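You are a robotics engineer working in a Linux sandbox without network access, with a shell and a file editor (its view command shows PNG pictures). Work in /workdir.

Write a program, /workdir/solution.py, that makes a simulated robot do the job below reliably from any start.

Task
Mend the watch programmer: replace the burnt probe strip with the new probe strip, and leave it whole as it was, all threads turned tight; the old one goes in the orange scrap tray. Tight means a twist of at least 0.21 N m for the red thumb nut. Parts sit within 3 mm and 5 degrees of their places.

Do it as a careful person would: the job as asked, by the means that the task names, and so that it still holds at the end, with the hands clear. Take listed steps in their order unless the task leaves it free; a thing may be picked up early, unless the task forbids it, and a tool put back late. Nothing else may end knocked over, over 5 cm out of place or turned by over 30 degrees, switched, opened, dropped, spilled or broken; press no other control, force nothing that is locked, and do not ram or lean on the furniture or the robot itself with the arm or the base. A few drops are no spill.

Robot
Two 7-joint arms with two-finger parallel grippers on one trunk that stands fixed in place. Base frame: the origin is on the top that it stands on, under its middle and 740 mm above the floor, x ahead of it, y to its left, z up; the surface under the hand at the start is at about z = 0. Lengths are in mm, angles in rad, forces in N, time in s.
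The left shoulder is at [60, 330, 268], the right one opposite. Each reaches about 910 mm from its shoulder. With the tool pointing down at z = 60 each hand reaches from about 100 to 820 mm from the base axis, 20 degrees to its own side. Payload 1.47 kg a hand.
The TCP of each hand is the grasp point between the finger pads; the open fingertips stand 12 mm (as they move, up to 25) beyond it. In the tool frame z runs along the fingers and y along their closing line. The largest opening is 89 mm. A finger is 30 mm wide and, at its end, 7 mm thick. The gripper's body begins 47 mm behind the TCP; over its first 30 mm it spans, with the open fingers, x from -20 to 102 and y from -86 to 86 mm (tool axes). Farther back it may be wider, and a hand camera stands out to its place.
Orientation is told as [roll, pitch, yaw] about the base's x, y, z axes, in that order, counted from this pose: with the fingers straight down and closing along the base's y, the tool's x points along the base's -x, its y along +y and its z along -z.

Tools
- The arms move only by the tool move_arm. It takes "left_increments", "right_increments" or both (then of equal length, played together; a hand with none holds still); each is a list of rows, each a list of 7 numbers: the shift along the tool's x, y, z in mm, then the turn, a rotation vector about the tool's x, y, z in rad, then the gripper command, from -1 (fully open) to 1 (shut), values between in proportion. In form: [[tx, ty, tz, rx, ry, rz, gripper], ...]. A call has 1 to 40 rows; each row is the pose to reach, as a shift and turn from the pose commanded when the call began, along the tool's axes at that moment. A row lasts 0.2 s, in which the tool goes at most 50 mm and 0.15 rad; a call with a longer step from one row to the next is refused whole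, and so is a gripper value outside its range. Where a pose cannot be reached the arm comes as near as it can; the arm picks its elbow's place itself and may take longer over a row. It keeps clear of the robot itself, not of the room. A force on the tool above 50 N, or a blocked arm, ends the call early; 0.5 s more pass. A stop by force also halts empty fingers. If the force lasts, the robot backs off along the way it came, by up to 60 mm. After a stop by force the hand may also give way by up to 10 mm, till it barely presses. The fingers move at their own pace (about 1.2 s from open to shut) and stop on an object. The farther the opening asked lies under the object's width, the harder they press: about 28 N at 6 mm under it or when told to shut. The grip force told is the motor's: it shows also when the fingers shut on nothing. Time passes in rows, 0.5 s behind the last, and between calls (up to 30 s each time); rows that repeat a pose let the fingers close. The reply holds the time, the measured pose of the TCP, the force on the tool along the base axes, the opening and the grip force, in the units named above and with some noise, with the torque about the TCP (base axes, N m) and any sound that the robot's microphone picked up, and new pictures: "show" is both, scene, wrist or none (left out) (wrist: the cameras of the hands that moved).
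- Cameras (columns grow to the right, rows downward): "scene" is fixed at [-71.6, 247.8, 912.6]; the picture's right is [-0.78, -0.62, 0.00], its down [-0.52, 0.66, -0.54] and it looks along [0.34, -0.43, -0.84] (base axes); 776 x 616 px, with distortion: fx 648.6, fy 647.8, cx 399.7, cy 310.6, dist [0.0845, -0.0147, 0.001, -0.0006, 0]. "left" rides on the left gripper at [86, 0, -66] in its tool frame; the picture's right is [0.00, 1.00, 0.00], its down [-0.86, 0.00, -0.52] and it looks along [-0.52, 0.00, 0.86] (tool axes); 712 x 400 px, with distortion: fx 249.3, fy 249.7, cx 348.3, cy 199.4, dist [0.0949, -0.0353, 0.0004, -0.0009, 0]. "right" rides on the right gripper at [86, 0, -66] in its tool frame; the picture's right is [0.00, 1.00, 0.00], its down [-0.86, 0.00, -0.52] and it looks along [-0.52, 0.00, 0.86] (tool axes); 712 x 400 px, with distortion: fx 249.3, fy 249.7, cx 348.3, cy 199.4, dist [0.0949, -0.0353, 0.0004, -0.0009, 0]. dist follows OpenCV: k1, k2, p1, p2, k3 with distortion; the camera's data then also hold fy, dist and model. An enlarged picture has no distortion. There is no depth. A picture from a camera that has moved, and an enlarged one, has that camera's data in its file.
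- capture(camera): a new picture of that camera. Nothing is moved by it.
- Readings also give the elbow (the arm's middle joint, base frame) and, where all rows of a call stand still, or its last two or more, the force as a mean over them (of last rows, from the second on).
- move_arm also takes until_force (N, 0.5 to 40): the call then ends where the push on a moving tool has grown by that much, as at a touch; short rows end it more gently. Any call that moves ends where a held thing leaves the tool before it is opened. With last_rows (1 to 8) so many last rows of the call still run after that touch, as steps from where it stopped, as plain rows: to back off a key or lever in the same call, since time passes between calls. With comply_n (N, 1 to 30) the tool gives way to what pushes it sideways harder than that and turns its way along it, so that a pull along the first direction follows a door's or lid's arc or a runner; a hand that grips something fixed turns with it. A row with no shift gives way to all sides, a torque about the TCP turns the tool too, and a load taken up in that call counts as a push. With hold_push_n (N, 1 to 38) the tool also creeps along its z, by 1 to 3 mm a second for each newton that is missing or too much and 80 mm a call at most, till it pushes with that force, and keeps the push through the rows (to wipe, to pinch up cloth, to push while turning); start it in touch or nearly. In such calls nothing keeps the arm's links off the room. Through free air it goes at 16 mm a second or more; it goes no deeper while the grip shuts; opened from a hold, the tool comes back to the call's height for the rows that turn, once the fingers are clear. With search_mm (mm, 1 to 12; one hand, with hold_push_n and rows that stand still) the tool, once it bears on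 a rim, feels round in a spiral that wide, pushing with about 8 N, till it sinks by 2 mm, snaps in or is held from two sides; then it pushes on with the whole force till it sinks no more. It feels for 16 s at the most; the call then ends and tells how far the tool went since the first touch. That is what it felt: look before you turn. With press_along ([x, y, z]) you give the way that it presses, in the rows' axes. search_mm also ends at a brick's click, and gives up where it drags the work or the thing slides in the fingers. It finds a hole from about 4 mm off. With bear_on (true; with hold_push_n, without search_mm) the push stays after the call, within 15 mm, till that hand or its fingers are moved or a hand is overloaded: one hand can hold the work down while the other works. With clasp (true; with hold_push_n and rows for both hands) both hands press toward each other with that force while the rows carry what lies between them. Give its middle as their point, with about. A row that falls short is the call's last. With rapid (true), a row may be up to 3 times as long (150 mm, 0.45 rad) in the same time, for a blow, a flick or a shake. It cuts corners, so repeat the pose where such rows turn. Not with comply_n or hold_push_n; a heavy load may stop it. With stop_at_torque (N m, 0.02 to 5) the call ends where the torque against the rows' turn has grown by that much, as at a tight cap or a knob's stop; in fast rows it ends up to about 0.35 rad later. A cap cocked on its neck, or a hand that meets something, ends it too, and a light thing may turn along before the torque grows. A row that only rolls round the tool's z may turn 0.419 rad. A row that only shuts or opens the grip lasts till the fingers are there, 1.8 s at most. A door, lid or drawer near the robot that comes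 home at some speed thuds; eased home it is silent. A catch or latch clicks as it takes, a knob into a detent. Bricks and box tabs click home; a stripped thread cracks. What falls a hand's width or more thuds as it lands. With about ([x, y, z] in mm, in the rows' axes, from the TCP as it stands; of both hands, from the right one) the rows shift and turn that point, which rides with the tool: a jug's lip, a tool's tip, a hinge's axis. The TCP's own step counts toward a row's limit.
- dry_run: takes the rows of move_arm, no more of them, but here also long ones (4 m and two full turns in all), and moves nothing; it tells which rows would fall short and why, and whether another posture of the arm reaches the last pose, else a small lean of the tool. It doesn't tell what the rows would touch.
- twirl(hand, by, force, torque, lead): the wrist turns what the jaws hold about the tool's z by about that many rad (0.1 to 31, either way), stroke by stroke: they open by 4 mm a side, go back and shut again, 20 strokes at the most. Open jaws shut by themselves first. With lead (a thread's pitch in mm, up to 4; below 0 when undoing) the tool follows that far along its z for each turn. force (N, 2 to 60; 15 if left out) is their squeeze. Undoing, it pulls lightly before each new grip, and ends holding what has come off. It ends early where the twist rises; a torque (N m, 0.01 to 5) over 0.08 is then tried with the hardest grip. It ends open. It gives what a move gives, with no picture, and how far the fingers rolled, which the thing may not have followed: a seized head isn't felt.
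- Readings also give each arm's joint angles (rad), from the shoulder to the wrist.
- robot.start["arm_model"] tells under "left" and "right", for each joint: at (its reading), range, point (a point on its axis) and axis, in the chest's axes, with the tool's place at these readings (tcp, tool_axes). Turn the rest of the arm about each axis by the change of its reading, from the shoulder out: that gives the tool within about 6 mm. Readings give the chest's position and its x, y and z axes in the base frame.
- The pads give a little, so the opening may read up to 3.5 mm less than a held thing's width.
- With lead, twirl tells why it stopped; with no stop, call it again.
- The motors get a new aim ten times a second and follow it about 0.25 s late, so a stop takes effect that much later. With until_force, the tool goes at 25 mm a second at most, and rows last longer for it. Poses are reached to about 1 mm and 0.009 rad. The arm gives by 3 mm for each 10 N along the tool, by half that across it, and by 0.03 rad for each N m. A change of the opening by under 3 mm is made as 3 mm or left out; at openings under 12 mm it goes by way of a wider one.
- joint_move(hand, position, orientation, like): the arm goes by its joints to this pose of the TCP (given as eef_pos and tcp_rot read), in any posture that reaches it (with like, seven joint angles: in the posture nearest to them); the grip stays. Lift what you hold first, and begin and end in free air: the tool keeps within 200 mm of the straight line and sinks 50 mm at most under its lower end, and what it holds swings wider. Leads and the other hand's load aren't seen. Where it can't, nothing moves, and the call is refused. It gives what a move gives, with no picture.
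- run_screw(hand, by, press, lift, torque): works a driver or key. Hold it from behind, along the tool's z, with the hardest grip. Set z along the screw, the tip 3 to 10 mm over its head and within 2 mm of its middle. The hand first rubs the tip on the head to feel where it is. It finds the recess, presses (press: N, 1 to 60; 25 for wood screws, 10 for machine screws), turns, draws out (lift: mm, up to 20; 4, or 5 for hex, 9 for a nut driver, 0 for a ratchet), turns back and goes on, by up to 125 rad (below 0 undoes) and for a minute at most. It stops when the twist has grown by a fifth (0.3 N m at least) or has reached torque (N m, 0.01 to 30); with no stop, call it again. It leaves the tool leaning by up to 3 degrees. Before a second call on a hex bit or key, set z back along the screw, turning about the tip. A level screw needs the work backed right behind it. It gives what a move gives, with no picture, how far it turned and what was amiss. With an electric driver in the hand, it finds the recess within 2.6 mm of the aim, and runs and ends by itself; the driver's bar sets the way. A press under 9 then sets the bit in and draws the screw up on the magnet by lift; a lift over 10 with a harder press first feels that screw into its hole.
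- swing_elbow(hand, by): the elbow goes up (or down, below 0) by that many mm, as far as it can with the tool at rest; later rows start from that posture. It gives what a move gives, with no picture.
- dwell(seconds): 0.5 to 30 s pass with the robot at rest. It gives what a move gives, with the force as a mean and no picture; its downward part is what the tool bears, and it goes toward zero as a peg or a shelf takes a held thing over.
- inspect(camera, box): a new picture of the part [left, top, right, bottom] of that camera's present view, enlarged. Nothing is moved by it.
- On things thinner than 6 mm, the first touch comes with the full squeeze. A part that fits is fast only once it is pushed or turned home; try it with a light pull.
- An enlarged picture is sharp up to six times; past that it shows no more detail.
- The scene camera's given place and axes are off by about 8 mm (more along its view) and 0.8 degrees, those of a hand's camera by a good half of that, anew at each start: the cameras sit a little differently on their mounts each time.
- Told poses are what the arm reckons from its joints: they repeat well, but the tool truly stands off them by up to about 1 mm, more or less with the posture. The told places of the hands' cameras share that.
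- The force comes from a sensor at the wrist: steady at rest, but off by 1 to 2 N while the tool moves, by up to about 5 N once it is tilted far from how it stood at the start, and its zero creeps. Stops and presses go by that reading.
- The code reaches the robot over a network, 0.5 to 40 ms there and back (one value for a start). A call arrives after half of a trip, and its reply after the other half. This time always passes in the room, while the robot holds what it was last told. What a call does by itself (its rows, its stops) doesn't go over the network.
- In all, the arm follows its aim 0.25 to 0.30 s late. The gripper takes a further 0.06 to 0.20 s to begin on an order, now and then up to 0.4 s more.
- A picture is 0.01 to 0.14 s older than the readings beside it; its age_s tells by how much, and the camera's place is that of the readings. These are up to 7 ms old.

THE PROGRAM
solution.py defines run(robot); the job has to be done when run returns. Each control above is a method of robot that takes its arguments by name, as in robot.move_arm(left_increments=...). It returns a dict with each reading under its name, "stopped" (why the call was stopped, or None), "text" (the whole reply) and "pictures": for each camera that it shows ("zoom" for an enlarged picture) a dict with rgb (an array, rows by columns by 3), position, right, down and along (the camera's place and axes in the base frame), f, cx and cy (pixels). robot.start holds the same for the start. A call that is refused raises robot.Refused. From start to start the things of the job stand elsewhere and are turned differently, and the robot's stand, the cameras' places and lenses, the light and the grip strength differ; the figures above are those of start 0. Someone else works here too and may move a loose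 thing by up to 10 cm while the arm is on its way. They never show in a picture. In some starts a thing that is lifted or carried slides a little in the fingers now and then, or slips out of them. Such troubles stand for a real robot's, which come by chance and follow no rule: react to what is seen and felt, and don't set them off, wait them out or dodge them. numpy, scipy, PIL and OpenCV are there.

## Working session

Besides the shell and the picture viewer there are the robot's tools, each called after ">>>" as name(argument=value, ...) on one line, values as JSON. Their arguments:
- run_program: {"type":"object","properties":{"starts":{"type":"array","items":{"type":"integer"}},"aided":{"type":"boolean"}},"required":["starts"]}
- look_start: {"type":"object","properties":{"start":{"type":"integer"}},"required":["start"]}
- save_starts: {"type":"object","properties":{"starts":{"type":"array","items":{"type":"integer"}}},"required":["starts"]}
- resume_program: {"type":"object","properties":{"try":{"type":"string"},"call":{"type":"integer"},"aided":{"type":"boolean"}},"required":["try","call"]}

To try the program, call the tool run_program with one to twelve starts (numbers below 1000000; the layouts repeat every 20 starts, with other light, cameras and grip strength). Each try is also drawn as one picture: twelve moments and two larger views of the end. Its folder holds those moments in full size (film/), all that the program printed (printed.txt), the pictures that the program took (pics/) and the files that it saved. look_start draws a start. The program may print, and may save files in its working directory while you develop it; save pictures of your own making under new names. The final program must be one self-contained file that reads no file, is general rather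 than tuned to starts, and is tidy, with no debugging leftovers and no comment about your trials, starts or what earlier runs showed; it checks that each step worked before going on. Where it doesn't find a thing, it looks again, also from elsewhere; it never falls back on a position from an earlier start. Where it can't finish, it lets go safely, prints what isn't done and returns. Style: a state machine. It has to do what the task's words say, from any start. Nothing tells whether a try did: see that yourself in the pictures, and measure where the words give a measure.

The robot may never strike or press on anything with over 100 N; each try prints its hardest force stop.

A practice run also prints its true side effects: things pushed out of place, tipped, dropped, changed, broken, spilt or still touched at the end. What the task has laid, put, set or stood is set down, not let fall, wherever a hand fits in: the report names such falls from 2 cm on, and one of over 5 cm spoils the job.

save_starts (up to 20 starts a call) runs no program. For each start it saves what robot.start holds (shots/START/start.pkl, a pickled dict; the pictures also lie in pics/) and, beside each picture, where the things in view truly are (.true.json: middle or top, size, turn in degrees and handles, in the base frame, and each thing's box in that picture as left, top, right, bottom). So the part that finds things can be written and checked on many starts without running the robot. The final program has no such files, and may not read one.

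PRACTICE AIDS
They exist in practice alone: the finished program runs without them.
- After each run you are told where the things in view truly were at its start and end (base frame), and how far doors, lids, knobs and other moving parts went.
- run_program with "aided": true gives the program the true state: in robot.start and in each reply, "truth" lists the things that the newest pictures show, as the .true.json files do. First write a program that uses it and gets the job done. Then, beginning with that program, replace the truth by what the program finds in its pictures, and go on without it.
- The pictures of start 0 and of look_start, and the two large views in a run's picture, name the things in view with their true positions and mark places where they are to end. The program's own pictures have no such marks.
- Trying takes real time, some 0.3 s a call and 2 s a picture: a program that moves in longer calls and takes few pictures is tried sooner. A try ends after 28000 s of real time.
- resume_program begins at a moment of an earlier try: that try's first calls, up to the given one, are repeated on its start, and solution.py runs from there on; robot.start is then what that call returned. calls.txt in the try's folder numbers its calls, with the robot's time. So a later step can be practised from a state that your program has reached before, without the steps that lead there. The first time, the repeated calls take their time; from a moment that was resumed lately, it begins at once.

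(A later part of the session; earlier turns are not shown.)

```bash
cd /workdir && cat src/30_shapes.py src/40_colours.py
```

```text
# ---------------------------------------------------------------- what the things look like

STUD_X, STUD_TOP = 115.0, 100.0
NESTS_X = (-75.0, -25.0, 25.0, 75.0)
LEAFLET_WIDTH, LEAFLET_DEPTH, LEAFLET_HEIGHT = 420.0, 193.0, 265.0


def rounded(length, width, radius, x, z):
    """Points on the corners of a rounded rectangle."""
    angles = np.concatenate([np.radians(np.linspace(1, 89, 5) + 90 * quarter) for quarter in range(4)])
    ring = np.column_stack([np.cos(angles), np.sin(angles)])
    ring = radius * ring + np.sign(ring) * (length / 2 - radius, width / 2 - radius)
    return np.column_stack([ring[:, 0] + x, ring[:, 1], np.full(len(ring), z)])


def base_shape():
    shape = Shape().block(277.6, 108, 0, 35, foot_edges=False)
    for x in NESTS_X:
        shape.circle(x, -43.8, 35.6, 2.5, count=8)
    for end in (-1, 1):
        shape.circle(end * STUD_X, 0, 47, 9, count=16).circle(end * STUD_X, 0, STUD_TOP - 0.3, 2.95)
        shape.solid((end * STUD_X - 4, -4, 47), (end * STUD_X + 4, 4, STUD_TOP - 0.3))
        for side in (-1, 1):
            shape.line((end * 98.8, side * 5.6, 40), (end * 98.8, side * 18.7, 40), UP)
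            shape.line((end * 85.7, side * 18.7, 40), (end * 98.8, side * 18.7, 40), UP)
    return shape


def strip_shape():
    shape = Shape().block(190, 30, 0, 11.6)
    for x in NESTS_X:
        shape.loop(rounded(13, 5, 1, x, 13)[[0, 4, 5, 9, 10, 14, 15, 19]])
    return shape


def module_shape():
    return Shape().loop(rounded(27.5, 33.2, 5, 0, 11)).solid((-15, -18, 0), (15, 18, 10))


def plate_shape():
    shape = Shape().block(256, 54, 0, 8).circle(-STUD_X, 0, 8, 4.5).circle(STUD_X, 0, 8, 4.5)
    for x in NESTS_X:
        shape.add(module_shape(), x, 8)
    return shape


def bar_shape():
    return Shape().block(256, 24, 6.8, 18).circle(-STUD_X, 0, 18, 4.5).circle(STUD_X, 0, 18, 4.5)


def nut_shape(lobes=True):
    shape = Shape().circle(0, 0, 19, 4.3, count=16)
    if not lobes:
        return shape.solid((-14, -14, 7), (14, 14, 19))
    angles = np.arange(56) * 2 * np.pi / 56
    radii = 13.5 + 1.63 * np.cos(7 * angles)
    return shape.loop(np.column_stack([radii * np.cos(angles), radii * np.sin(angles), np.full(56, 19)]))


def whole_shape():
    shape = base_shape().add(plate_shape(), z=47).add(bar_shape(), z=66)
    return shape.add(nut_shape(lobes=False), -STUD_X, 84).add(nut_shape(lobes=False), STUD_X, 84)


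# ---------------------------------------------------------------- finding things by their colour

TABLE_BROWN = np.array([112.0, 93.0, 78.0], np.float32)


def ramp(value, low, high):
    return np.clip((value - low) / (high - low), 0, 1)


def table_colour(view):
    """The commonest colour of the table in front of the robot."""
    points = np.stack(np.meshgrid(np.arange(100, 460, 8.0), np.arange(-420, 420, 8.0), [0.0]), -1).reshape(-1, 3)
    colours = view.sample(view.smooth, view.project(points[view.sees(points)])[None])[0]
    logs = np.log(colours[colours[:, 0] > colours[:, 2]] + 5)
    logs = logs[::len(logs) // 400 + 1]
    tones = np.column_stack([0.25 * logs[:, 1], logs[:, 0] - logs[:, 1], logs[:, 1] - logs[:, 2]])
    near = np.linalg.norm(tones[:, None] - tones, axis=2) < 0.07
    return np.exp(np.median(logs[near[near.sum(1).argmax()]], 0)) - 5


def balanced(view):
    """The picture's channels as if the table had its usual brown."""
    return np.moveaxis((view.smooth + 3) * (TABLE_BROWN + 3) / (view.camera.table + 3), 2, 0)


def red(view):
    r, g, b = balanced(view)
    return ramp((r - np.maximum(g, b)) / r, 0.25, 0.4) * ramp((g - b) / r, 0.2, 0.13) * ramp(r, 40, 70)


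def orange(view):
    r, g, b = balanced(view)
    return ramp((r - b) / r, 0.42, 0.55) * ramp((g - b) / r, 0.12, 0.19) * ramp(r, 60, 100)


def green(view):
    r, g, b = balanced(view)
    return ramp((g - np.maximum(r, b)) / g, 0.0, 0.12) * ramp(g, 20, 35)


def brown(view):
    r, g, b = np.log(balanced(view) / (TABLE_BROWN[:, None, None] + 3))
    return ramp(np.hypot(r - g, g - b), 0.11, 0.06) * ramp(np.abs(g + 0.1), 0.7, 0.5)


def pale(view):
    r, g, b = balanced(view)
    washed_out = ramp(view.smooth.min(2), 240, 250)
    return np.maximum(ramp(g, 105, 135) * ramp(b / r, 0.72, 0.8), washed_out)


def not_brown(view):
    return 1 - brown(view)


class Chart:
    """A level grid over a part of the table, which pictures are laid onto."""

    def __init__(self, low=(0, -720), high=(760, 620), cell=4.0):
        self.low, self.cell = np.array(low, float), cell
        self.points = np.stack(np.meshgrid(*(np.arange(a, b, cell) for a, b in zip(low, high)), [0.0],
                                           indexing="ij"), -1)[:, :, 0]

    @classmethod
    def around(cls, pose, reach, cell=3.0):
        return cls(pose[:2, 3] - reach, pose[:2, 3] + reach, cell)

    def paint(self, view, colour, level, blinds=()):
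        """How much of the colour each cell has; NaN where the view doesn't see it."""
        points = self.points + level * UP
        amount = view.sample(colour(view).astype(np.float32), view.project(points))
        return np.where(view.sees(points, blinds), amount, np.nan)

    def at(self, image, points):
        cells = np.rint((points[..., :2] - self.low) / self.cell).astype(int)
        inside = np.all((cells >= 0) & (cells < image.shape), -1)
        cells[~inside] = 0
        return image[cells[..., 0], cells[..., 1]] * inside

    def best(self, image, patches, rims, yaws):
        """The pose where the image is full in the patches and empty in the rims: boxes (x, y, length, width)."""
        reach = max(np.hypot(abs(x) + length / 2, abs(y) + width / 2) for x, y, length, width in rims)
        steps = np.arange(-int(reach / self.cell), int(reach / self.cell) + 1) * self.cell
        grid = np.stack(np.meshgrid(steps, steps, [0.0], indexing="ij"), -1)[:, :, 0]
        found = []
        for yaw in yaws:
            local = apply(spin(z=-yaw), grid)
            inner, outer = (np.max([ramp(length / 2 - np.abs(local[..., 0] - x), -self.cell / 2, self.cell / 2)
                                    * ramp(width / 2 - np.abs(local[..., 1] - y), -self.cell / 2, self.cell / 2)
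                                    for x, y, length, width in boxes], 0) for boxes in (patches, rims))
            outer = outer * (1 - inner)
            scores = cv2.filter2D(image.astype(np.float32), -1, inner / inner.sum() - outer / outer.sum(),
                                  borderType=cv2.BORDER_REPLICATE)
            cell = np.unravel_index(scores.argmax(), scores.shape)
            found.append((float(scores[cell]), flat(*self.points[cell], yaw)))
        return max(found, key=lambda pair: pair[0])


@dataclass
class Blot:
    """A thing from afar: patches of one colour, each of this size, at these places along it."""

    colour: object
    top: float
    length: float
    width: float
    places: tuple = (0.0,)

    def find(self, views, chart, foot=0.0, blinds=()):
        """The best match in any of the views: a score up to 1, and the pose."""
        patches = [(x, 0, self.length, self.width) for x in self.places]
        rims = [(x, 0, self.length + 28, self.width + 28) for x in self.places]
        is_round = np.ptp(self.places) + self.length == self.width
        yaws = np.linspace(0, np.pi, 1 if is_round else 48, endpoint=False)
        images = [np.nan_to_num(chart.paint(view, self.colour, foot + self.top, blinds), nan=0.2) for view in views]
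        score, pose = max((chart.best(image, patches, rims, yaws) for image in images), key=lambda pair: pair[0])
        return score, at_height(pose, foot)


NUT_PAIR = Blot(red, 100, 26, 26, (-STUD_X, STUD_X))
TRAY_BLOT = Blot(orange, 28, 256, 116)


def find_leaflet(views, device):
    """The leaflet behind the device, by its foot edge: a score and the pose."""
    chart = Chart.around(device @ shift(y=200), 520, cell=5.0)
    images = np.array([chart.paint(view, lambda v: pale(v) - brown(v), 0) for view in views])
    image = np.nansum(images, 0) / np.maximum(np.isfinite(images).sum(0), 1)
    image[apply(inverse(device), chart.points)[..., 1] < 0] = 0
    return chart.best(image / 2, [(0, 15, LEAFLET_WIDTH, 30)], [(0, 5, LEAFLET_WIDTH + 120, 50)],
                      heading(device) + np.linspace(-0.5, 0.5, 41))
```

```bash
cd /workdir && cat src/45_parts.py src/50_arm.py
```

```text
# ---------------------------------------------------------------- the parts

@dataclass(eq=False)
class Kind:
    """What a kind of part looks like and how it is held."""

    shape: Shape
    blot: Blot
    size: tuple          # length, width, height
    grip_height: float   # of the TCP above its foot
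    grip_places: tuple   # of the TCP along it, toward the camera; the best one first
    symmetry: int        # how many ways round it fits
    entry: float         # how far above its seat it meets the studs or the brackets

    @property
    def opening(self):
        return self.size[1] + 22

    @property
    def squeeze(self):
        """The opening for a full grip; not narrower, so that empty fingers catch nothing else."""
        return self.size[1] - 8

    @property
    def box(self):
        length, width, height = self.size
        return np.array([-length / 2, -width / 2, 0]), np.array([length / 2, width / 2, height])

    @property
    def underside(self):
        length, width, _ = self.size
        return np.array([(x, y, 0) for x in np.linspace(-length / 2, length / 2, int(length / 20) + 2)
                         for y in (-width / 2, 0, width / 2)])


NUT = Kind(nut_shape(), Blot(red, 16, 26, 26), (30, 30, 19), 28.0, (0,), 7, 16.0)
BAR = Kind(bar_shape(), Blot(not_brown, 14, 256, 26), (256, 24, 18), 30.0, (30, 45, 15), 2, 27.2)
PLATE = Kind(plate_shape(), Blot(not_brown, 8, 256, 54), (256, 54, 19), 22.5, (28, 15, 45), 1, 53.0)
STRIP = Kind(strip_shape(), Blot(green, 10, 190, 30), (190, 30, 20), 26.0, (15, 30, 45, 60, 0, -20, -40, -60), 2, 5.0)


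class Place(enum.Enum):
    SEAT = "on the programmer"
    TABLE = "on the table"
    TRAY = "in the scrap tray"


@dataclass(eq=False)
class Part:
    name: str
    kind: Kind
    seat: np.ndarray         # in the programmer's frame
    place: Place = None      # None while it is in none of them
    pose: np.ndarray = None


def fit(kind, guess, view, spans, freedom):
    """The pose of a part near the guess by its edges, and the share of them that fits."""
    phases = np.linspace(-1, 1, 6, endpoint=False) * np.pi / 7 if kind is NUT else [0]
    fits = [refine(kind.shape, vote(kind.shape, guess @ spin(z=phase), [view], spans), [view], freedom)
            for phase in phases]
    return max(fits, key=lambda pair: pair[1])


def calibrate(views, guess, camera):
    """Find a camera's error from its views of the whole programmer. Gives that one's pose and the share that fits."""
    shape = whole_shape()
    seeds = []
    for view in views:
        rough = vote(shape, guess, [view], (27, 27, 21, 0, 0, 0.05), pitch=3)
        rough = vote(shape, rough, [view], (6, 6, 6, 0, 0, 0.025))
        seeds.append(refine(shape, rough, [view], (5, 5, 5, 0.015, 0.015, 0.02)))
    best = max(share for _, share in seeds)
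    good = [k for k, (_, share) in enumerate(seeds) if share >= 0.85 * best]
    pose, _ = refine(shape, guess, [views[k] for k in good], (20, 20, 0, 0, 0, 0.05), (1, 1, 0.6), camera,
                     [seeds[k][0] for k in good])
    return refine(shape, pose, views, (3, 3, 0, 0, 0, 0.02), (1.5, 1, 0.6, 0.4, 0.4), camera)


# ---------------------------------------------------------------- arms

def line(start, end, step=45.0, angle=0.14):
    """Poses from start to end, evenly spaced."""
    way = inverse(start) @ end
    six = np.r_[way[:3, 3], rotvec(way[:3, :3])]
    count = int(np.ceil(max(np.linalg.norm(six[:3]) / step, np.linalg.norm(six[3:]) / angle, 1e-6)))
    return [start @ nudge(six * (k + 1) / count) for k in range(count)]


def finger_length(opening):
    """How far the fingertips stand beyond the TCP."""
    return np.interp(opening, (30, 40, 55, 70, 89), (25, 24.2, 21.7, 18.5, 12))


class Arm:
    """One arm with its gripper and camera. pose is where it is, aim where it was told to be."""

    ROWS = 40

    def __init__(self, robot, side):
        model = robot.start["arm_model"][side]
        self.robot, self.side = robot, side
        self.base = np.add(model["point"][0], robot.start["chest position"])[:2]
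        self.mirror = np.sign(model["axis"][0][2])
        self.camera = Camera()
        self.opening = WIDE_OPEN
        self.read(robot.start)
        self.aim = self.pose

    def read(self, reply):
        def reading(name):
            return np.array(reply[f"{self.side}_{name}"], float)

        self.pose = frame(reading("eef_pos"), Rotation.from_euler("xyz", reading("tcp_rot")).as_matrix() @ TOOL_AT_ZERO)
        self.force = reading("mean force" if f"{self.side}_mean force" in reply else "wrist_force")
        self.torque = reading("ft_torque")
        self.width = float(reading("grip_width"))

    def bearing(self, poses):
        """The direction from the arm's base to these poses."""
        return np.arctan2(poses[..., 1, 3] - self.base[1], poses[..., 0, 3] - self.base[0])

    def roll(self, poses):
        """The turn of the last joint at these poses: zero with the camera facing away from the base."""
        return wrap(np.arctan2(poses[..., 1, 0], poses[..., 0, 0]) - self.bearing(poses))

    def rows(self, poses, openings):
        rows, last = [], np.zeros(3)
        for pose, opening in zip(poses, openings):
            way = inverse(self.aim) @ pose
            vector = rotvec(way[:3, :3])
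            longer = vector * (1 - 2 * np.pi / max(np.linalg.norm(vector), 1e-9))
            last = min(vector, longer, key=lambda choice: np.linalg.norm(choice - last))
            rows.append(np.round([*way[:3, 3], *last, 1 - 2 * opening / WIDE_OPEN], 5).tolist())
        return {f"{self.side}_increments": rows}

    def follow(self, poses, openings=None, **stops):
        """Go through the poses, one a row. Tells whether one of the stops ended the move."""
        openings = openings or [self.opening] * len(poses)
        for first in range(0, len(poses), self.ROWS):
            batch = slice(first, first + self.ROWS)
            reply = self.robot.move_arm(**self.rows(poses[batch], openings[batch]), **stops)
            self.read(reply)
            self.aim, self.opening = poses[batch][-1], openings[batch][-1]
            stopped, short = reply["stopped"], "out of reach" in reply["text"]
            if stopped or (short and np.abs(self.aim - self.pose).max() > 3):
                self.aim = self.pose
                if not stopped:
                    raise OutOfReach(f"the {self.side} arm falls short")
                if "left the tool" in stopped:
                    raise Slipped(f"it slipped out of the {self.side} hand")
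                if not stops:
                    raise Setback(stopped)
                return True
        return False

    def glide(self, goal, step=45.0, rest=0, **stops):
        return self.follow(line(self.aim, goal, step) + [goal] * rest, **stops)

    def settle(self, goal):
        """Go to a pose in free air, and take out what the arm falls short of it."""
        self.glide(goal, step=20, rest=1)
        for _ in range(2):
            miss = inverse(goal) @ self.pose
            if np.abs(miss[:2, 3]).max() < 0.35 and np.abs(rotvec(miss[:3, :3])).max() < 0.003:
                break
            self.aim = self.pose
            self.glide(goal, rest=1)

    def grip(self, opening):
        self.follow([self.aim], [opening])

    def jump(self, goal):
        """Go by the joints, into the posture with the elbow straight above the arm."""
        like = [self.mirror * self.bearing(goal), 0, 0, 2.0, 0, 1.2, -self.mirror * self.roll(goal)]
        orientation = Rotation.from_matrix(goal[:3, :3] @ TOOL_AT_ZERO).as_euler("xyz")
        reply = self.robot.joint_move(hand=self.side, position=goal[:3, 3].tolist(),
                                      orientation=orientation.tolist(), like=[float(angle) for angle in like])
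        self.read(reply)
        self.aim = self.pose if reply["stopped"] else goal
        if reply["stopped"]:
            raise Setback(reply["stopped"])

    def reaches(self, poses):
        return "fall short" not in self.robot.dry_run(**self.rows(poses, [self.opening] * len(poses)))["text"]

    def fingers(self):
        """The fingers as blinds for the hand's camera."""
        inner, tip = self.width / 2, finger_length(self.width) + 2
        return [(self.pose, (-15, inner - 1, -60), (15, inner + 16, tip)),
                (self.pose, (-15, -inner - 16, -60), (15, 1 - inner, tip))]

    def look(self):
        return View(self.robot.capture(camera=self.side)["pictures"][self.side], self.camera, self.fingers())
```

```bash
cd /workdir && cat src/60_planning.py dev/debug.py build.sh
```

```text
# ---------------------------------------------------------------- room to move in

CARRY_FLOOR = 45.0
MARGIN = 9.0


def hand_balls(opening):
    """The hand as balls (x, y, z, radius) in the tool's frame."""
    half, tip = opening / 2, finger_length(opening)
    one_side = [(-7, half + 4, tip - 6, 6), (7, half + 4, tip - 6, 6), (0, half + 9, tip - 26, 16),
                (0, half + 16, -30, 22), (0, half + 18, -66, 24), (0, 35, -100, 42)]
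    middle = [(84, 0, -68, 24), (55, 0, -95, 28), (0, 0, -70, 24), (0, 0, -150, 52), (0, 0, -210, 70), (0, 0, -270, 90)]
    return np.array(one_side + [(x, -y, z, r) for x, y, z, r in one_side] + middle, float)


def load_balls(kind, held):
    points = apply(held, kind.underside)
    return np.column_stack([points, np.zeros(len(points))])


def clearance(poses, balls, obstacles):
    """For each pose, the least gap between the balls and the obstacles (pose, low, high, rounding)."""
    centres = np.einsum("nij,mj->nmi", poses[:, :3, :3], balls[:, :3]) + poses[:, None, :3, 3]
    gaps = np.full(len(poses), np.inf)
    for pose, low, high, rounding in obstacles:
        local = apply(inverse(pose), centres)
        outside = np.linalg.norm(np.maximum(np.maximum(low - local, local - high), 0), axis=2)
        gaps = np.minimum(gaps, (outside - balls[:, 3]).min(1) - rounding)
    return gaps


def nearest_reach(z):
    """How near to its own base a hand gets with its fingers down."""
    return np.interp(z, (25, 60, 120), (185, 172, 155))


class Room:
    """What stands on the table, and which poses and ways are good for the arms."""

    def __init__(self, arms, parts):
        self.arms, self.parts = arms, parts
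        self.device = self.tray = self.leaflet = None
        self.chart = Chart()
        self.bare = self.inland = None
        self.spoilt = []

    def map_table(self, views):
        """Note how far each cell is from anything that isn't bare table, and from the table's outline."""
        bare = np.any([self.chart.paint(view, brown, 0) > 0.5 for view in views], 0)
        bare = ndimage.binary_opening(ndimage.binary_closing(bare, border_value=1), iterations=3)
        labels, _ = ndimage.label(bare)
        table = labels == np.bincount(labels[bare]).argmax()
        outline = cv2.fillConvexPoly(np.zeros(bare.shape, np.uint8),
                                     cv2.convexHull(cv2.findNonZero(table.astype(np.uint8))), 1)
        self.bare, self.inland = (ndimage.distance_transform_edt(mask) * self.chart.cell for mask in (table, outline))

    def fixtures(self):
        """The leaflet, the arms' columns and the camera stand."""
        half, lean = LEAFLET_WIDTH / 2 + 10, np.arctan2(LEAFLET_HEIGHT, LEAFLET_DEPTH)
        boxes = [(self.leaflet @ spin(x=lean), (-half, 0, -160), (half, np.hypot(LEAFLET_HEIGHT, LEAFLET_DEPTH), 0), 4),
                 (frame(), (0, 0, 0), (0, 0, 700), 48), (frame(), (0, 0, 150), (0, 0, 200), 70)]
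        for arm in self.arms:
            boxes += [(shift(*arm.base), (0, 0, 0), (0, 0, 300), 48), (shift(*arm.base), (0, 0, 270), (0, 0, 300), 85)]
        return boxes

    def things(self, but=None, at=None):
        """The low things, but for one part and for what makes up the place that the hand is at."""
        boxes = [(part.pose, *part.kind.box, 0) for part in self.parts
                 if part is not but and part.place is Place.TABLE]
        if at is not Place.SEAT:
            boxes += [(self.device, (-140, -55, 0), (140, 55, 35), 0), (self.device, (-160, -9, 0), (160, 9, 9), 0),
                      (self.device, (-131, -27, 0), (131, 27, 106), 0)]
        if at is not Place.TRAY:
            boxes.append((self.tray, (-130, -60, 0), (130, 60, 34), 0))
        return boxes

    def blinds(self, but=None, at=None):
        return [box[:3] for box in self.fixtures()[:1] + self.things(but, at)]

    def strain(self, arm, poses, opening, obstacles):
        """How awkward each pose is for the arm; infinite where it is out of reach or the hand has no room."""
        places = poses[:, :2, 3]
        other = next(each for each in self.arms if each is not arm)
        reach, roll = np.linalg.norm(places - arm.base, axis=1), np.abs(arm.roll(poses))
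        from_other, from_stand = np.linalg.norm(places - other.base, axis=1), np.linalg.norm(places, axis=1)
        gap = clearance(poses, hand_balls(opening), obstacles)
        cost = (4 * ramp(reach, 260, 150) ** 2 + 3 * ramp(reach, 480, 700) ** 2 + 2 * ramp(roll, 1.5, 2.7) ** 2
                + 3 * ramp(from_other, 250, 160) ** 2 + 3 * ramp(from_stand, 190, 110) ** 2 + 3 * ramp(gap, 25, 0) ** 2)
        for spoilt_arm, pose in self.spoilt:
            if spoilt_arm is arm:
                cost += 6 * ((np.linalg.norm(places - pose[:2, 3], axis=1) < 25) & (poses[:, :3, 0] @ pose[:3, 0] > 0.8))
        possible = ((reach > nearest_reach(poses[:, 2, 3])) & (reach < 700) & (roll < 2.7)
                    & (from_other > 160) & (from_stand > 110) & (gap > 1))
        return np.where(possible, cost, np.inf)

    def route(self, arm, start, goal, balls, but=None):
        """Waypoints from start to goal, as low as the things between allow; None if there is no way."""
        obstacles = self.fixtures() + self.things(but)
        rolls = arm.roll(start), arm.roll(goal)
        count = int(max(apart(start, goal) / 25, abs(rolls[1] - rolls[0]) / 0.14)) + 2
        shares = np.linspace(0, 1, count)
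        lowest = CARRY_FLOOR + (balls[:, 2] + balls[:, 3]).max()
        heights = np.arange(lowest, 420, 6.0)
        for bulge, delay in itertools.product((0, 50, 100), (1.0, 2.5, 0.4)):
            spokes = np.outer(1 - shares, start[:2, 3]) + np.outer(shares, goal[:2, 3]) - arm.base
            reach = np.linalg.norm(spokes, axis=1)
            outward = np.maximum(reach, np.interp(shares, (0, 0.3, 0.7, 1), (0, 220, 220, 0)))
            places = arm.base + spokes * ((outward + bulge * np.sin(np.pi * shares)) / reach)[:, None]
            azimuths = np.arctan2(spokes[:, 1], spokes[:, 0]) + rolls[0] + (rolls[1] - rolls[0]) * shares ** delay
            level = np.array([downward(*place, 0, azimuth) for place, azimuth in zip(places, azimuths)])
            free = np.array([clearance(raised(level, z), balls, obstacles) > MARGIN for z in heights])
            if free.any(0).all():
                need = ndimage.maximum_filter1d(heights[free.argmax(0)], 3)
                rising = np.maximum.accumulate(np.maximum(need, min(start[2, 3], goal[2, 3])))
                falling = np.maximum.accumulate(np.maximum(need, min(start[2, 3], goal[2, 3]))[::-1])[::-1]
                slope = np.interp(shares, (0, 1), (start[2, 3], goal[2, 3]))
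                profile = np.maximum(np.minimum(rising, falling), slope)
                return [raised(pose, z) for pose, z in zip(level, profile)] + [goal]
        return None

    def parking(self, arm, part, held):
        """Tool poses that set the part down on bare table with room round it, and what each costs."""
        places = self.chart.points[::4, ::4].reshape(-1, 3)
        places = places[(self.chart.at(self.bare, places) > 30) & (self.chart.at(self.inland, places) > 110)
                        & (np.linalg.norm(places - self.device[:3, 3], axis=1) < 480)]
        poses = np.concatenate([np.tile(downward(0, 0, part.kind.grip_height, heading(self.device) + azimuth),
                                        (len(places), 1, 1)) for azimuth in np.arange(8) * np.pi / 4])
        poses[:, :2, 3] = np.tile(places[:, :2], (8, 1))
        load = load_balls(part.kind, held)
        feet = np.einsum("nij,mj->nmi", poses[:, :3, :3], load[:, :3]) + poses[:, None, :3, 3]
        poses = poses[self.chart.at(self.bare, feet).min(1) > 18]
        obstacles = self.fixtures() + self.things(part)
        elbow_room = clearance(poses, load, obstacles)
        poses, elbow_room = poses[elbow_room > 26], elbow_room[elbow_room > 26]
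        distance = np.linalg.norm(poses[:, :2, 3] - self.device[:2, 3], axis=1)
        cost = self.strain(arm, poses, part.kind.opening, obstacles) + ramp(elbow_room, 55, 25) + distance / 300
        return poses, cost


# ======== development wrapper
import pickle, io, time
np.set_printoptions(precision=2, suppress=True, linewidth=200)
RESUME = None
STOP = None
class Counting:
    def __init__(s, r): s.__dict__.update(r=r, n=0, clock=0, truth=[], last=None)
    def __getattr__(s, k):
        v = getattr(s.r, k)
        if k in ("start", "Refused"): return v
        def f(**kw):
            s.n += 1
            rep = v(**kw); s.clock = rep.get("clock", s.clock)
            if rep.get("truth"): s.truth = rep["truth"]
            t = rep.get("text", "")
            for l in t.split("\n"):
                if "sound" in l or "out of reach" in l or ("fall short" in l): print("   !!", s.n, l[:170])
            if rep.get("stopped") and "as was asked" not in rep["stopped"]: print("   !!", s.n, rep["stopped"][:150])
            return rep
        return f
_fit = fit
def fit(kind, guess, view, spans, freedom):
    p, sh = _fit(kind, guess, view, spans, freedom)
    d = inverse(guess) @ p
    print("   fit %.2f" % sh, d[:3, 3].round(1), (1000 * rotvec(d[:3, :3])).round().astype(int), "at", p[:3, 3].round(1))
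    return p, sh
KINDS = dict(NUT=NUT, BAR=BAR, PLATE=PLATE, STRIP=STRIP)
def run(robot):
    R = Counting(robot)
    class P(pickle.Pickler):
        def persistent_id(s, o):
            if o is R: return "R"
            if isinstance(o, Kind): return [k for k, v in KINDS.items() if v is o][0]
            if isinstance(o, enum.Enum): return type(o).__name__ + "." + o.name
            if isinstance(o, View): return "None"
            if isinstance(o, type) and o.__module__ == Job.__module__: return o.__name__
    class U(pickle.Unpickler):
        def persistent_load(s, k): return R if k == "R" else eval(k)
    saved = {}
    if RESUME:
        job, state = U(io.BytesIO(pickle.load(open(f"/workdir/runs/{RESUME[0]}/states.pkl", "rb"))[RESUME[1]])).load()
        R.n = RESUME[1]
        if "prepare" in globals(): state = prepare(job, state) or state
    else:
        job, state = Job(R), State.SURVEY
    try:
        while state is not State.END:
            b = io.BytesIO(); P(b).dump((job, state)); saved[R.n] = b.getvalue()
            extra = ""
            if state is State.SIGHT:
                extra = f"{job.arm.side} tool {inverse(job.held)[:2, 3].round()} roll {job.arm.roll(job.pose_for(job.arm, job.part) @ inverse(job.held)):.1f} -> {job.target.name} {job.goal[:2, 3].round()} {np.degrees(heading(job.goal)):.0f} roll {job.arm.roll(job.goal @ inverse(job.held)):.1f}"
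            if state not in (State.NEXT, State.PLAN): print(f"[{R.n} {R.clock:.0f}s] {state.name} {job.part.name if job.part and state is State.SIGHT else ''} {extra}")
            if STOP and STOP(job, state): break
            state = job.advance(state)
    finally:
        pickle.dump(saved, open("states.pkl", "wb"))
#!/bin/bash
# usage: build.sh [extra files...]
cd /workdir; cat src/*.py "$@" > solution.py && python3 -c "import solution"
```

```bash
cd /workdir && cat src/70_job.py
```

```text
# ---------------------------------------------------------------- the job

HOVER = 95.0             # from a grip up to where the hand looks at the part
TRANSIT = 350.0          # the TCP's height for moves over the leaflet
TRAY_FLOOR = 4.0
GOOD_FIT = 0.6
THREAD_PITCH = 1.25
THREAD_LENGTH = 8.0
STROKE = 2 * np.pi * 4 / 7
TIGHT = 0.21
FINAL_TWIST = 0.30
SETBACKS_A_STEP = 6
PROBES = [(0, 0), (1.5, 0), (-1.5, 0), (0, 1.5), (0, -1.5), (1.5, 1.5), (-1.5, -1.5), (-1.5, 1.5), (1.5, -1.5),
          (3, 0), (-3, 0)]


class State(enum.Enum):
    SURVEY = enum.auto()
    CALIBRATE = enum.auto()
    NEXT = enum.auto()
    PLAN = enum.auto()
    SIGHT = enum.auto()
    SEARCH = enum.auto()
    GRASP = enum.auto()
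    UNSCREW = enum.auto()
    CARRY = enum.auto()
    LOWER = enum.auto()
    SCREW = enum.auto()
    RELEASE = enum.auto()
    VERIFY = enum.auto()
    RECOVER = enum.auto()
    WITHDRAW = enum.auto()
    END = enum.auto()


class Job:
    """The state machine. Each state is the method of its name, and gives the next state."""

    def __init__(self, robot):
        self.robot = robot
        self.arms = [Arm(robot, "left"), Arm(robot, "right")]
        self.scene_camera = Camera()
        self.nuts = [Part(f"{side} thumb nut", NUT, shift(x, 0, 84), Place.SEAT)
                     for side, x in (("left", -STUD_X), ("right", STUD_X))]
        self.bar = Part("clamp bar", BAR, shift(z=66), Place.SEAT)
        self.plate = Part("nest plate", PLATE, shift(z=47), Place.SEAT)
        self.burnt = Part("burnt probe strip", STRIP, shift(z=35), Place.SEAT)
        self.new = Part("new probe strip", STRIP, shift(z=35), Place.TABLE)
        self.room = Room(self.arms, [*self.nuts, self.bar, self.plate, self.burnt, self.new])
        self.steps = [(part, Place.TABLE) for part in (*self.nuts, self.bar, self.plate)]
        self.steps += [(self.burnt, Place.TRAY)]
        self.steps += [(part, Place.SEAT) for part in (self.new, self.plate, self.bar, *self.nuts)]
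        self.device_for = {}     # the programmer's pose as each arm reckons it
        self.parked = set()
        self.threaded = set(self.nuts)
        self.twist = {}
        self.setbacks = 0
        self.arm = self.part = self.target = self.held = self.goal = None
        self.holding = False

    def run(self):
        state = State.SURVEY
        while state is not State.END:
            state = self.advance(state)

    def advance(self, state):
        try:
            return getattr(self, state.name.lower())()
        except (Setback, self.robot.Refused) as trouble:
            print(f"Setback in {state.name}: {trouble}")
            self.setbacks += 1
            if isinstance(trouble, Slipped):
                self.holding = False
            if isinstance(trouble, OutOfReach):
                self.room.spoilt.append((self.arm, self.arm.pose))
            return State.END if state is State.WITHDRAW else State.RECOVER

    # ------------------------------------------------------------ getting about

    def lookout(self, arm, z, azimuth=0.0):
        """A pose high before the arm's base, with the camera looking down on the table."""
        return downward(*arm.base, z, azimuth) @ shift(x=210) @ spin(y=0.4)

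    def above(self, arm, pose):
        """The pose at the height for long moves that lies nearest to straight above this one."""
        spoke = pose[:2, 3] - arm.base
        place = arm.base + spoke * np.clip(np.linalg.norm(spoke), 200, 560) / np.linalg.norm(spoke)
        return downward(*place, TRANSIT, heading(pose))

    def park(self, arm):
        if arm not in self.parked:
            if arm.aim[2, 3] < TRANSIT - 5:
                arm.follow(line(arm.aim, at_height(arm.aim, max(arm.aim[2, 3], 200)))
                           + line(at_height(arm.aim, max(arm.aim[2, 3], 200)), self.above(arm, arm.aim)))
            arm.jump(self.lookout(arm, 620))
            self.parked.add(arm)

    def balls(self):
        balls = hand_balls(self.arm.opening)
        return np.vstack([balls, load_balls(self.part.kind, self.held)]) if self.holding else balls

    def travel(self, goal):
        """Bring the working hand to a pose in free air, with the other arm out of the way."""
        arm = self.arm
        for other in self.arms:
            if other is not arm:
                self.park(other)
        if arm in self.parked:
            self.parked.remove(arm)
            arm.jump(self.above(arm, goal))
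        waypoints = self.room.route(arm, arm.aim, goal, self.balls(), self.part if self.holding else None)
        if waypoints is None:
            raise OutOfReach(f"the {arm.side} hand has no clear way")
        step = 30 if self.holding else 45
        arm.follow([pose for start, end in zip([arm.aim] + waypoints, waypoints) for pose in line(start, end, step, 0.145)]
                   + [goal])

    def scene(self):
        return View(self.robot.capture(camera="scene")["pictures"]["scene"], self.scene_camera)

    def overview(self, swing=0.0):
        """Pictures of the whole table from both hands, swung inward by so much, and from the scene camera."""
        views = []
        for arm in sorted(self.arms, key=lambda each: each in self.parked):
            self.park(arm)
        for arm in self.arms:
            arm.jump(self.lookout(arm, 480, -swing * np.sign(arm.base[1])))
            arm.glide(arm.aim)
            views.append(arm.look())
            arm.jump(self.lookout(arm, 620))
        views.append(self.scene())
        for view in views:
            if view.camera.table is None:
                view.camera.table = table_colour(view)
        return views

    # ------------------------------------------------------------ getting to know the table

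    def survey(self):
        """Find the programmer, the leaflet, the tray and the new strip."""
        room, self.views = self.room, []
        for swing in (0.0, 0.6, 1.1):
            self.views += self.overview(swing)
            score, device = NUT_PAIR.find(self.views, room.chart)
            room.device = device if inverse(device)[1, 3] < 0 else device @ spin(z=np.pi)
            if min(score, self.find_surroundings()) > 0.35:
                return State.CALIBRATE
        raise Setback("not all things of the job are in sight")

    def find_surroundings(self):
        room = self.room
        leaflet_score, room.leaflet = find_leaflet(self.views, room.device)
        tray_score, room.tray = TRAY_BLOT.find(self.views, room.chart)
        strip_score, self.new.pose = STRIP.blot.find(self.views, room.chart, blinds=room.blinds(self.new))
        room.map_table(self.views)
        return min(leaflet_score, tray_score, strip_score)

    def calibrate(self):
        """Each hand looks at the programmer from all round, to learn how its camera sits and where the studs are."""
        room = self.room
        for arm in self.arms:
            if arm in self.device_for:
                continue
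            self.arm, views = arm, []
            for roll, z in ((-2.1, 230), (-0.7, 190), (0.7, 230), (2.1, 190)):
                azimuth = arm.bearing(room.device) + roll
                outward = np.sign(np.cos(azimuth - heading(room.device)))
                poses = np.array([downward(*(room.device @ shift(x=outward * x))[:2, 3], z, azimuth) for x in (70, 40, 10, -20)])
                cost = room.strain(arm, poses, WIDE_OPEN, room.fixtures()) + 0.7 * np.arange(len(poses))
                if np.isfinite(cost.min()):
                    self.travel(poses[cost.argmin()])
                    views.append(arm.look())
            if len(views) < 2:
                raise Setback(f"the {arm.side} hand can't look at the programmer")
            arm.camera.error = np.zeros(6)
            pose, share = calibrate(views, room.device, arm.camera)
            if share < 0.55:
                raise Setback(f"the {arm.side} camera doesn't make out the programmer")
            self.device_for[arm] = room.device = pose
        scene = self.views[-1]
        score, seen = NUT_PAIR.find([scene], Chart.around(room.device, 200))
        if score > 0.5:
            scene.camera.error[:3] += (room.device - seen)[:3, 3] @ scene.told[:3, :3]
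        self.find_surroundings()
        for part in room.parts:
            if part.place is Place.SEAT:
                part.pose = room.device @ part.seat
        return State.NEXT

    # ------------------------------------------------------------ moving one part

    def next(self):
        """Take up the first step that is not done."""
        while self.steps and self.steps[0][0].place is self.steps[0][1]:
            part, place = self.steps.pop(0)
            print(f"The {part.name} is {place.value}.")
            self.setbacks = 0
        if not self.steps:
            return State.WITHDRAW
        self.part = self.steps[0][0]
        return State.PLAN

    def pose_for(self, arm, part):
        return self.device_for[arm] @ part.seat if part.place is Place.SEAT else part.pose

    def where(self, pose):
        """The place that a pose lies over."""
        for place, centre, half in ((Place.SEAT, self.room.device, (139, 54)), (Place.TRAY, self.room.tray, (130, 60))):
            if np.all(np.abs((inverse(centre) @ pose)[:2, 3]) < half):
                return place
        return Place.TABLE

    def grips(self, arm):
        """The ways to hold the part: its pose in the tool's frame, and what that way costs."""
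        kind, pose = self.part.kind, self.pose_for(arm, self.part)
        obstacles = self.room.fixtures() + self.room.things(self.part, self.where(pose))
        if self.part in self.threaded:
            roll, cost = self.stroke_window(arm, pose)
            tool = downward(*pose[:2, 3], pose[2, 3] + kind.grip_height, arm.bearing(pose) + roll - STROKE / 2)
            return [(inverse(tool) @ pose, cost)]
        sides = np.arange(14) * np.pi / 7 if kind is NUT else (0, np.pi)
        ways = [(spin(z=side) @ shift(x, 0, kind.grip_height) @ spin(x=np.pi), 0.4 * rank)
                for side in sides for rank, x in enumerate(kind.grip_places)]
        strains = self.room.strain(arm, np.array([pose @ way for way, _ in ways]), kind.opening, obstacles)
        return [(inverse(way), cost + strain) for (way, cost), strain in zip(ways, strains)]

    def stroke_window(self, arm, nut):
        """The middle of the best range of rolls for turning a nut on its stud, and what it costs."""
        middles, bearing = np.linspace(-0.8, 0.8, 9), arm.bearing(nut)
        costs = [self.room.strain(arm, np.array([downward(*nut[:2, 3], 84 + NUT.grip_height, bearing + middle + roll)
                                                 for roll in np.linspace(-STROKE / 2, STROKE / 2, 9)]),
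                                  NUT.opening, self.room.fixtures()).max() for middle in middles]
        return middles[np.argmin(costs)], min(costs)

    def goals(self, arm, held, target):
        """Poses of the part at the target, and what each costs the arm with the part held like this."""
        room, kind = self.room, self.part.kind
        if target is Place.TABLE:
            tools, costs = room.parking(arm, self.part, held)
            return [(self.levelled(tools[k] @ held, 0), costs[k]) for k in np.argsort(costs)[:40:4]]
        home = raised(room.tray, TRAY_FLOOR) if target is Place.TRAY else self.device_for[arm] @ self.part.seat
        if kind is NUT:
            roll, cost = self.stroke_window(arm, home)
            tool = downward(0, 0, 0, arm.bearing(home) + roll + STROKE / 2)
            return [(flat(*home[:3, 3], heading(tool @ held)), cost)]
        poses = [home @ spin(z=2 * np.pi * k / kind.symmetry) for k in range(kind.symmetry)]
        obstacles = room.fixtures() + room.things(self.part, target)
        return list(zip(poses, room.strain(arm, np.array(poses) @ inverse(held), kind.opening, obstacles)))

    @staticmethod
    def levelled(pose, z):
        return flat(*pose[:2, 3], z, heading(pose))

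    def plan(self):
        """Choose the arm, the grip and the goal. Where no arm reaches both ends, the part goes by the table."""
        part = self.part
        grips = [(arm, held, cost + 0.3 * (arm is not self.arm))
                 for arm in self.arms for held, cost in self.grips(arm) if np.isfinite(cost)]
        grips.sort(key=lambda grip: grip[2])
        for target in (self.steps[0][1], Place.TABLE):
            options = [(cost + more, arm, held, goal)
                       for arm, held, cost in (grips[:3] if target is Place.TABLE else grips)
                       for goal, more in self.goals(arm, held, target) if np.isfinite(more)]
            for _, arm, held, goal in sorted(options, key=lambda option: option[0]):
                balls = np.vstack([hand_balls(part.kind.size[1]), load_balls(part.kind, held)])
                if self.room.route(arm, self.pose_for(arm, part) @ inverse(held), goal @ inverse(held), balls, part):
                    self.arm, self.held, self.goal, self.target = arm, held, goal, target
                    return State.SIGHT
        raise Setback(f"no hand can take the {part.name} to its place")

    def hover(self, tool):
        """Where the hand looks from at a part that it grips with this pose."""
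        if self.part.kind is NUT:
            return raised(tool, 50)
        return raised(tool, HOVER)

    def locate(self, view, guess, reach=0):
        """The part near the guess in a hand's view, or within reach of it by its colour; None if it isn't there."""
        kind, guesses = self.part.kind, [guess]
        if reach:
            score, spot = kind.blot.find([view], Chart.around(guess, reach + kind.size[0] / 2), guess[2, 3],
                                         self.room.blinds(self.part, self.where(guess)))
            if score > 0.3:
                guesses.append(spot if abs(wrap(heading(spot) - heading(guess))) < np.pi / 2 else spot @ spin(z=np.pi))
        spans = (6, 6, 0, 0, 0, 0 if kind is NUT else 0.06)
        fits = [fit(kind, each, view, spans, (3, 3, 0.3, 0, 0.002, 0.1)) for each in guesses]
        pose, share = max(fits, key=lambda pair: pair[1])
        return self.levelled(pose, guess[2, 3]) if share > GOOD_FIT else None

    def sight(self):
        """Look at the part from above the planned grip."""
        arm, part = self.arm, self.part
        guess = self.pose_for(arm, part)
        self.travel(self.hover(guess @ inverse(self.held)))
        pose = self.locate(arm.look(), guess, 0 if part.place is Place.SEAT else 130)
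        if pose is None:
            self.setbacks += 1
            return State.SEARCH
        if part.kind is NUT:
            self.held = self.held @ spin(z=wrap(heading(pose) - heading(guess)))
        part.pose = pose
        if apart(pose, guess) > 12 or (part.kind is not NUT and abs(wrap(heading(pose) - heading(guess))) > 0.15):
            return State.PLAN
        return State.GRASP

    def search(self):
        """Look for the part all over the table."""
        part, room = self.part, self.room
        for swing in (0.0, 0.6, 1.1):
            score, pose = part.kind.blot.find(self.overview(swing), room.chart, blinds=room.blinds(part))
            if score > 0.4:
                turned = abs(wrap(heading(pose) - heading(part.pose))) > np.pi / 2
                part.pose, part.place = pose @ spin(z=np.pi * turned), Place.TABLE
                self.threaded.discard(part)
                return State.PLAN if self.setbacks <= SETBACKS_A_STEP else State.WITHDRAW
        raise Setback(f"the {part.name} is nowhere to be seen")

    def grasp(self):
        arm, kind = self.arm, self.part.kind
        tool = self.part.pose @ inverse(self.held)
        if not arm.reaches([raised(tool, 30), tool]):
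            arm.pose = tool
            raise OutOfReach(f"the {arm.side} hand can't get down to the {self.part.name}")
        arm.opening = kind.opening
        arm.glide(raised(tool, 45))
        arm.settle(raised(tool, 22))
        if arm.glide(tool, step=3.5, until_force=7) and arm.pose[2, 3] > tool[2, 3] + 2:
            raise Setback(f"the fingers meet something beside the {self.part.name}")
        arm.grip(kind.squeeze)
        if not -4 < arm.width - kind.size[1] < 2.5:
            raise Setback(f"the fingers don't have the {self.part.name}")
        if self.part in self.threaded:
            return State.UNSCREW
        self.holding = True
        return State.CARRY

    # ------------------------------------------------------------ threads

    def turning(self, start, angle, step=0.4):
        """Poses that turn a nut from start on, anticlockwise from above, along its thread."""
        count = int(np.ceil(abs(angle) / step))
        return [start @ spin(z=-part) @ shift(z=-part * THREAD_PITCH / (2 * np.pi))
                for part in angle * np.arange(1, count + 1) / count]

    def regrip(self, start, angle):
        """Poses and openings that let go of a nut, roll the hand by the angle and take hold again."""
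        count = int(np.ceil(abs(angle) / 0.4))
        back = [start @ spin(z=-angle * k / count) for k in range(count + 1)]
        return back + back[-1:], [NUT.size[1] + 12] * len(back) + [NUT.squeeze]

    def is_fast(self):
        """Pull lightly at the nut in the fingers, to feel whether its thread holds it."""
        arm, rest = self.arm, self.arm.aim
        slack = arm.force[2]
        arm.follow([raised(rest, 1.3)] + [raised(rest, 2.6)] * 3)
        fast = arm.force[2] < min(slack, 0) - 2.5 or arm.force[2] < -4.5
        arm.follow([rest])
        return fast

    def unscrew(self):
        arm, nut = self.arm, self.part
        arm.follow(self.turning(arm.aim, 0.4, 0.1) + self.turning(self.turning(arm.aim, 0.4)[-1], STROKE - 0.4))
        risen = STROKE * THREAD_PITCH / (2 * np.pi)
        while risen < THREAD_LENGTH - 1 or self.is_fast():
            if risen > 2 * THREAD_LENGTH:
                raise Setback(f"the {nut.name} doesn't come off")
            poses, openings = self.regrip(arm.aim, -STROKE)
            turns = self.turning(poses[-1], STROKE)
            arm.follow(poses + turns, openings + [NUT.squeeze] * len(turns))
            risen += STROKE * THREAD_PITCH / (2 * np.pi)
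        self.threaded.discard(nut)
        self.holding = True
        return State.CARRY

    def screw(self):
        """Run the nut down its thread till it seats, then tighten it."""
        arm, nut = self.arm, self.part
        self.holding = False
        self.threaded.add(nut)
        for _ in range(24):
            seated = arm.follow(self.turning(arm.aim, -STROKE, 0.2), stop_at_torque=0.15)
            print("   stroke", seated, arm.pose[2, 3], arm.force, arm.torque, arm.width)
            if seated:
                break
            arm.follow(*self.regrip(arm.aim, STROKE))
        else:
            raise Setback(f"the {nut.name} doesn't run down its thread")
        for _ in range(20):
            arm.follow(self.turning(arm.aim, -0.02) * 3)
            print("   tighten", round(heading(arm.pose), 3), arm.force, arm.torque, arm.width)
            if arm.torque[2] > FINAL_TWIST:
                break
        self.twist[nut] = arm.torque[2]
        return State.RELEASE

    # ------------------------------------------------------------ carrying and setting down

    def check_hold(self):
        """See how the part sits in the fingers."""
        arm, kind = self.arm, self.part.kind
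        if arm.width < kind.size[1] - 4:
            raise Slipped(f"the {self.part.name} has left the fingers")
        guess = arm.pose @ self.held
        if kind is NUT:
            pose, share = fit(kind, guess, arm.look(), (3, 3, 0, 0, 0, 0), (1.5, 1.5, 1.0, 0.01, 0.01, 0.1))
        else:
            pose, share = fit(kind, guess, arm.look(), (9, 0, 6, 0, 0.08, 0), (3, 1, 3, 0.002, 0.03, 0.01))
        if share > GOOD_FIT:
            self.held = inverse(arm.pose) @ pose
        return share > GOOD_FIT

    def carry(self):
        """Lift the part clear and bring it over its goal."""
        arm, part = self.arm, self.part
        clear = part.kind.entry + 5 if self.where(part.pose) is Place.SEAT else 12
        if part.kind is NUT:
            clear = 13
        part.place = None
        if arm.glide(raised(arm.aim, clear), step=5, until_force=15):
            raise Setback(f"the {part.name} sticks")
        if self.target is Place.TRAY:
            self.aim_at_tray()
        entry = part.kind.entry if self.target is Place.SEAT else 0
        self.travel(raised(self.goal, entry + 12) @ inverse(self.held))
        self.check_hold()
        return State.LOWER

    def aim_at_tray(self):
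        """With the strip in hand, see where the tray stands now."""
        arm, room = self.arm, self.room
        for _ in range(3):
            self.travel(raised(self.goal @ inverse(self.held), 90) @ shift(x=45))
            view = arm.look()
            score, tray = TRAY_BLOT.find([view], Chart.around(room.tray, 300),
                                         blinds=[(arm.pose @ self.held, *self.part.kind.box)])
            print("   tray", score, tray[:2, 3], heading(tray))
            if score < 0.3:
                score, tray = TRAY_BLOT.find([view, self.scene()] + [each.look() for each in self.parked], room.chart)
            if score < 0.3:
                break
            moved, room.tray = apart(tray, room.tray), tray
            self.goal, cost = min(self.goals(arm, self.held, Place.TRAY), key=lambda goal: goal[1])
            if not np.isfinite(cost):
                break
            if moved < 20:
                return
        raise Setback("the hand doesn't get over the tray")

    def lower(self):
        """Feel the part down onto its goal."""
        arm, part = self.arm, self.part
        tool = self.goal @ inverse(self.held)
        if self.target is Place.SEAT:
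            for probe in PROBES:
                tool = self.goal @ shift(*probe) @ inverse(self.held)
                arm.settle(raised(tool, part.kind.entry + 3))
                stopped = arm.glide(raised(tool, part.kind.entry - 4), step=1.0, until_force=4)
                print("   probe", probe, stopped, (inverse(tool) @ arm.pose)[:3, 3].round(1), arm.force, arm.torque)
                if arm.pose[2, 3] < tool[2, 3] + part.kind.entry - 2.5:
                    break
            else:
                raise Setback(f"the {part.name} doesn't go in")
        rest = raised(tool, THREAD_LENGTH) if part.kind is NUT and self.target is Place.SEAT else tool
        if arm.aim[2, 3] > rest[2, 3] + 5:
            arm.glide(raised(rest, 4), step=4, until_force=8)
        arm.glide(raised(rest, -4), step=1.0, until_force=4)
        print("   down", (inverse(rest) @ arm.pose)[:3, 3].round(1), arm.force, arm.torque)
        if arm.pose[2, 3] > rest[2, 3] + 3:
            raise Setback(f"the {part.name} stops short of its place")
        return State.SCREW if rest is not tool else State.RELEASE

    def release(self):
        arm, part = self.arm, self.part
        part.pose = self.levelled(self.goal, self.goal[2, 3])
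        arm.grip(part.kind.opening)
        self.holding = False
        tool = arm.aim
        arm.follow(line(tool, raised(tool, 25), 12) + line(raised(tool, 25), self.hover(tool)) + [self.hover(tool)])
        return State.VERIFY

    def verify(self):
        """See that the part lies where it was meant to."""
        part = self.part
        view = self.arm.look()
        pose = self.locate(view, part.pose)
        if pose is None:
            raise Setback(f"the {part.name} isn't seen at its place")
        part.pose, part.place = pose, self.target
        return State.NEXT

    def recover(self):
        return State.WITHDRAW

    def withdraw(self):
        for arm in sorted(self.arms, key=lambda each: each is not self.arm):
            self.park(arm)
        for part, place in self.steps:
            print(f"Not done: the {part.name} is not {place.value}.")
        return State.END


def run(robot):
    Job(robot).run()
```

```bash
cd /workdir && ./build.sh dev/debug.py && echo ok
```

```text
ok
```

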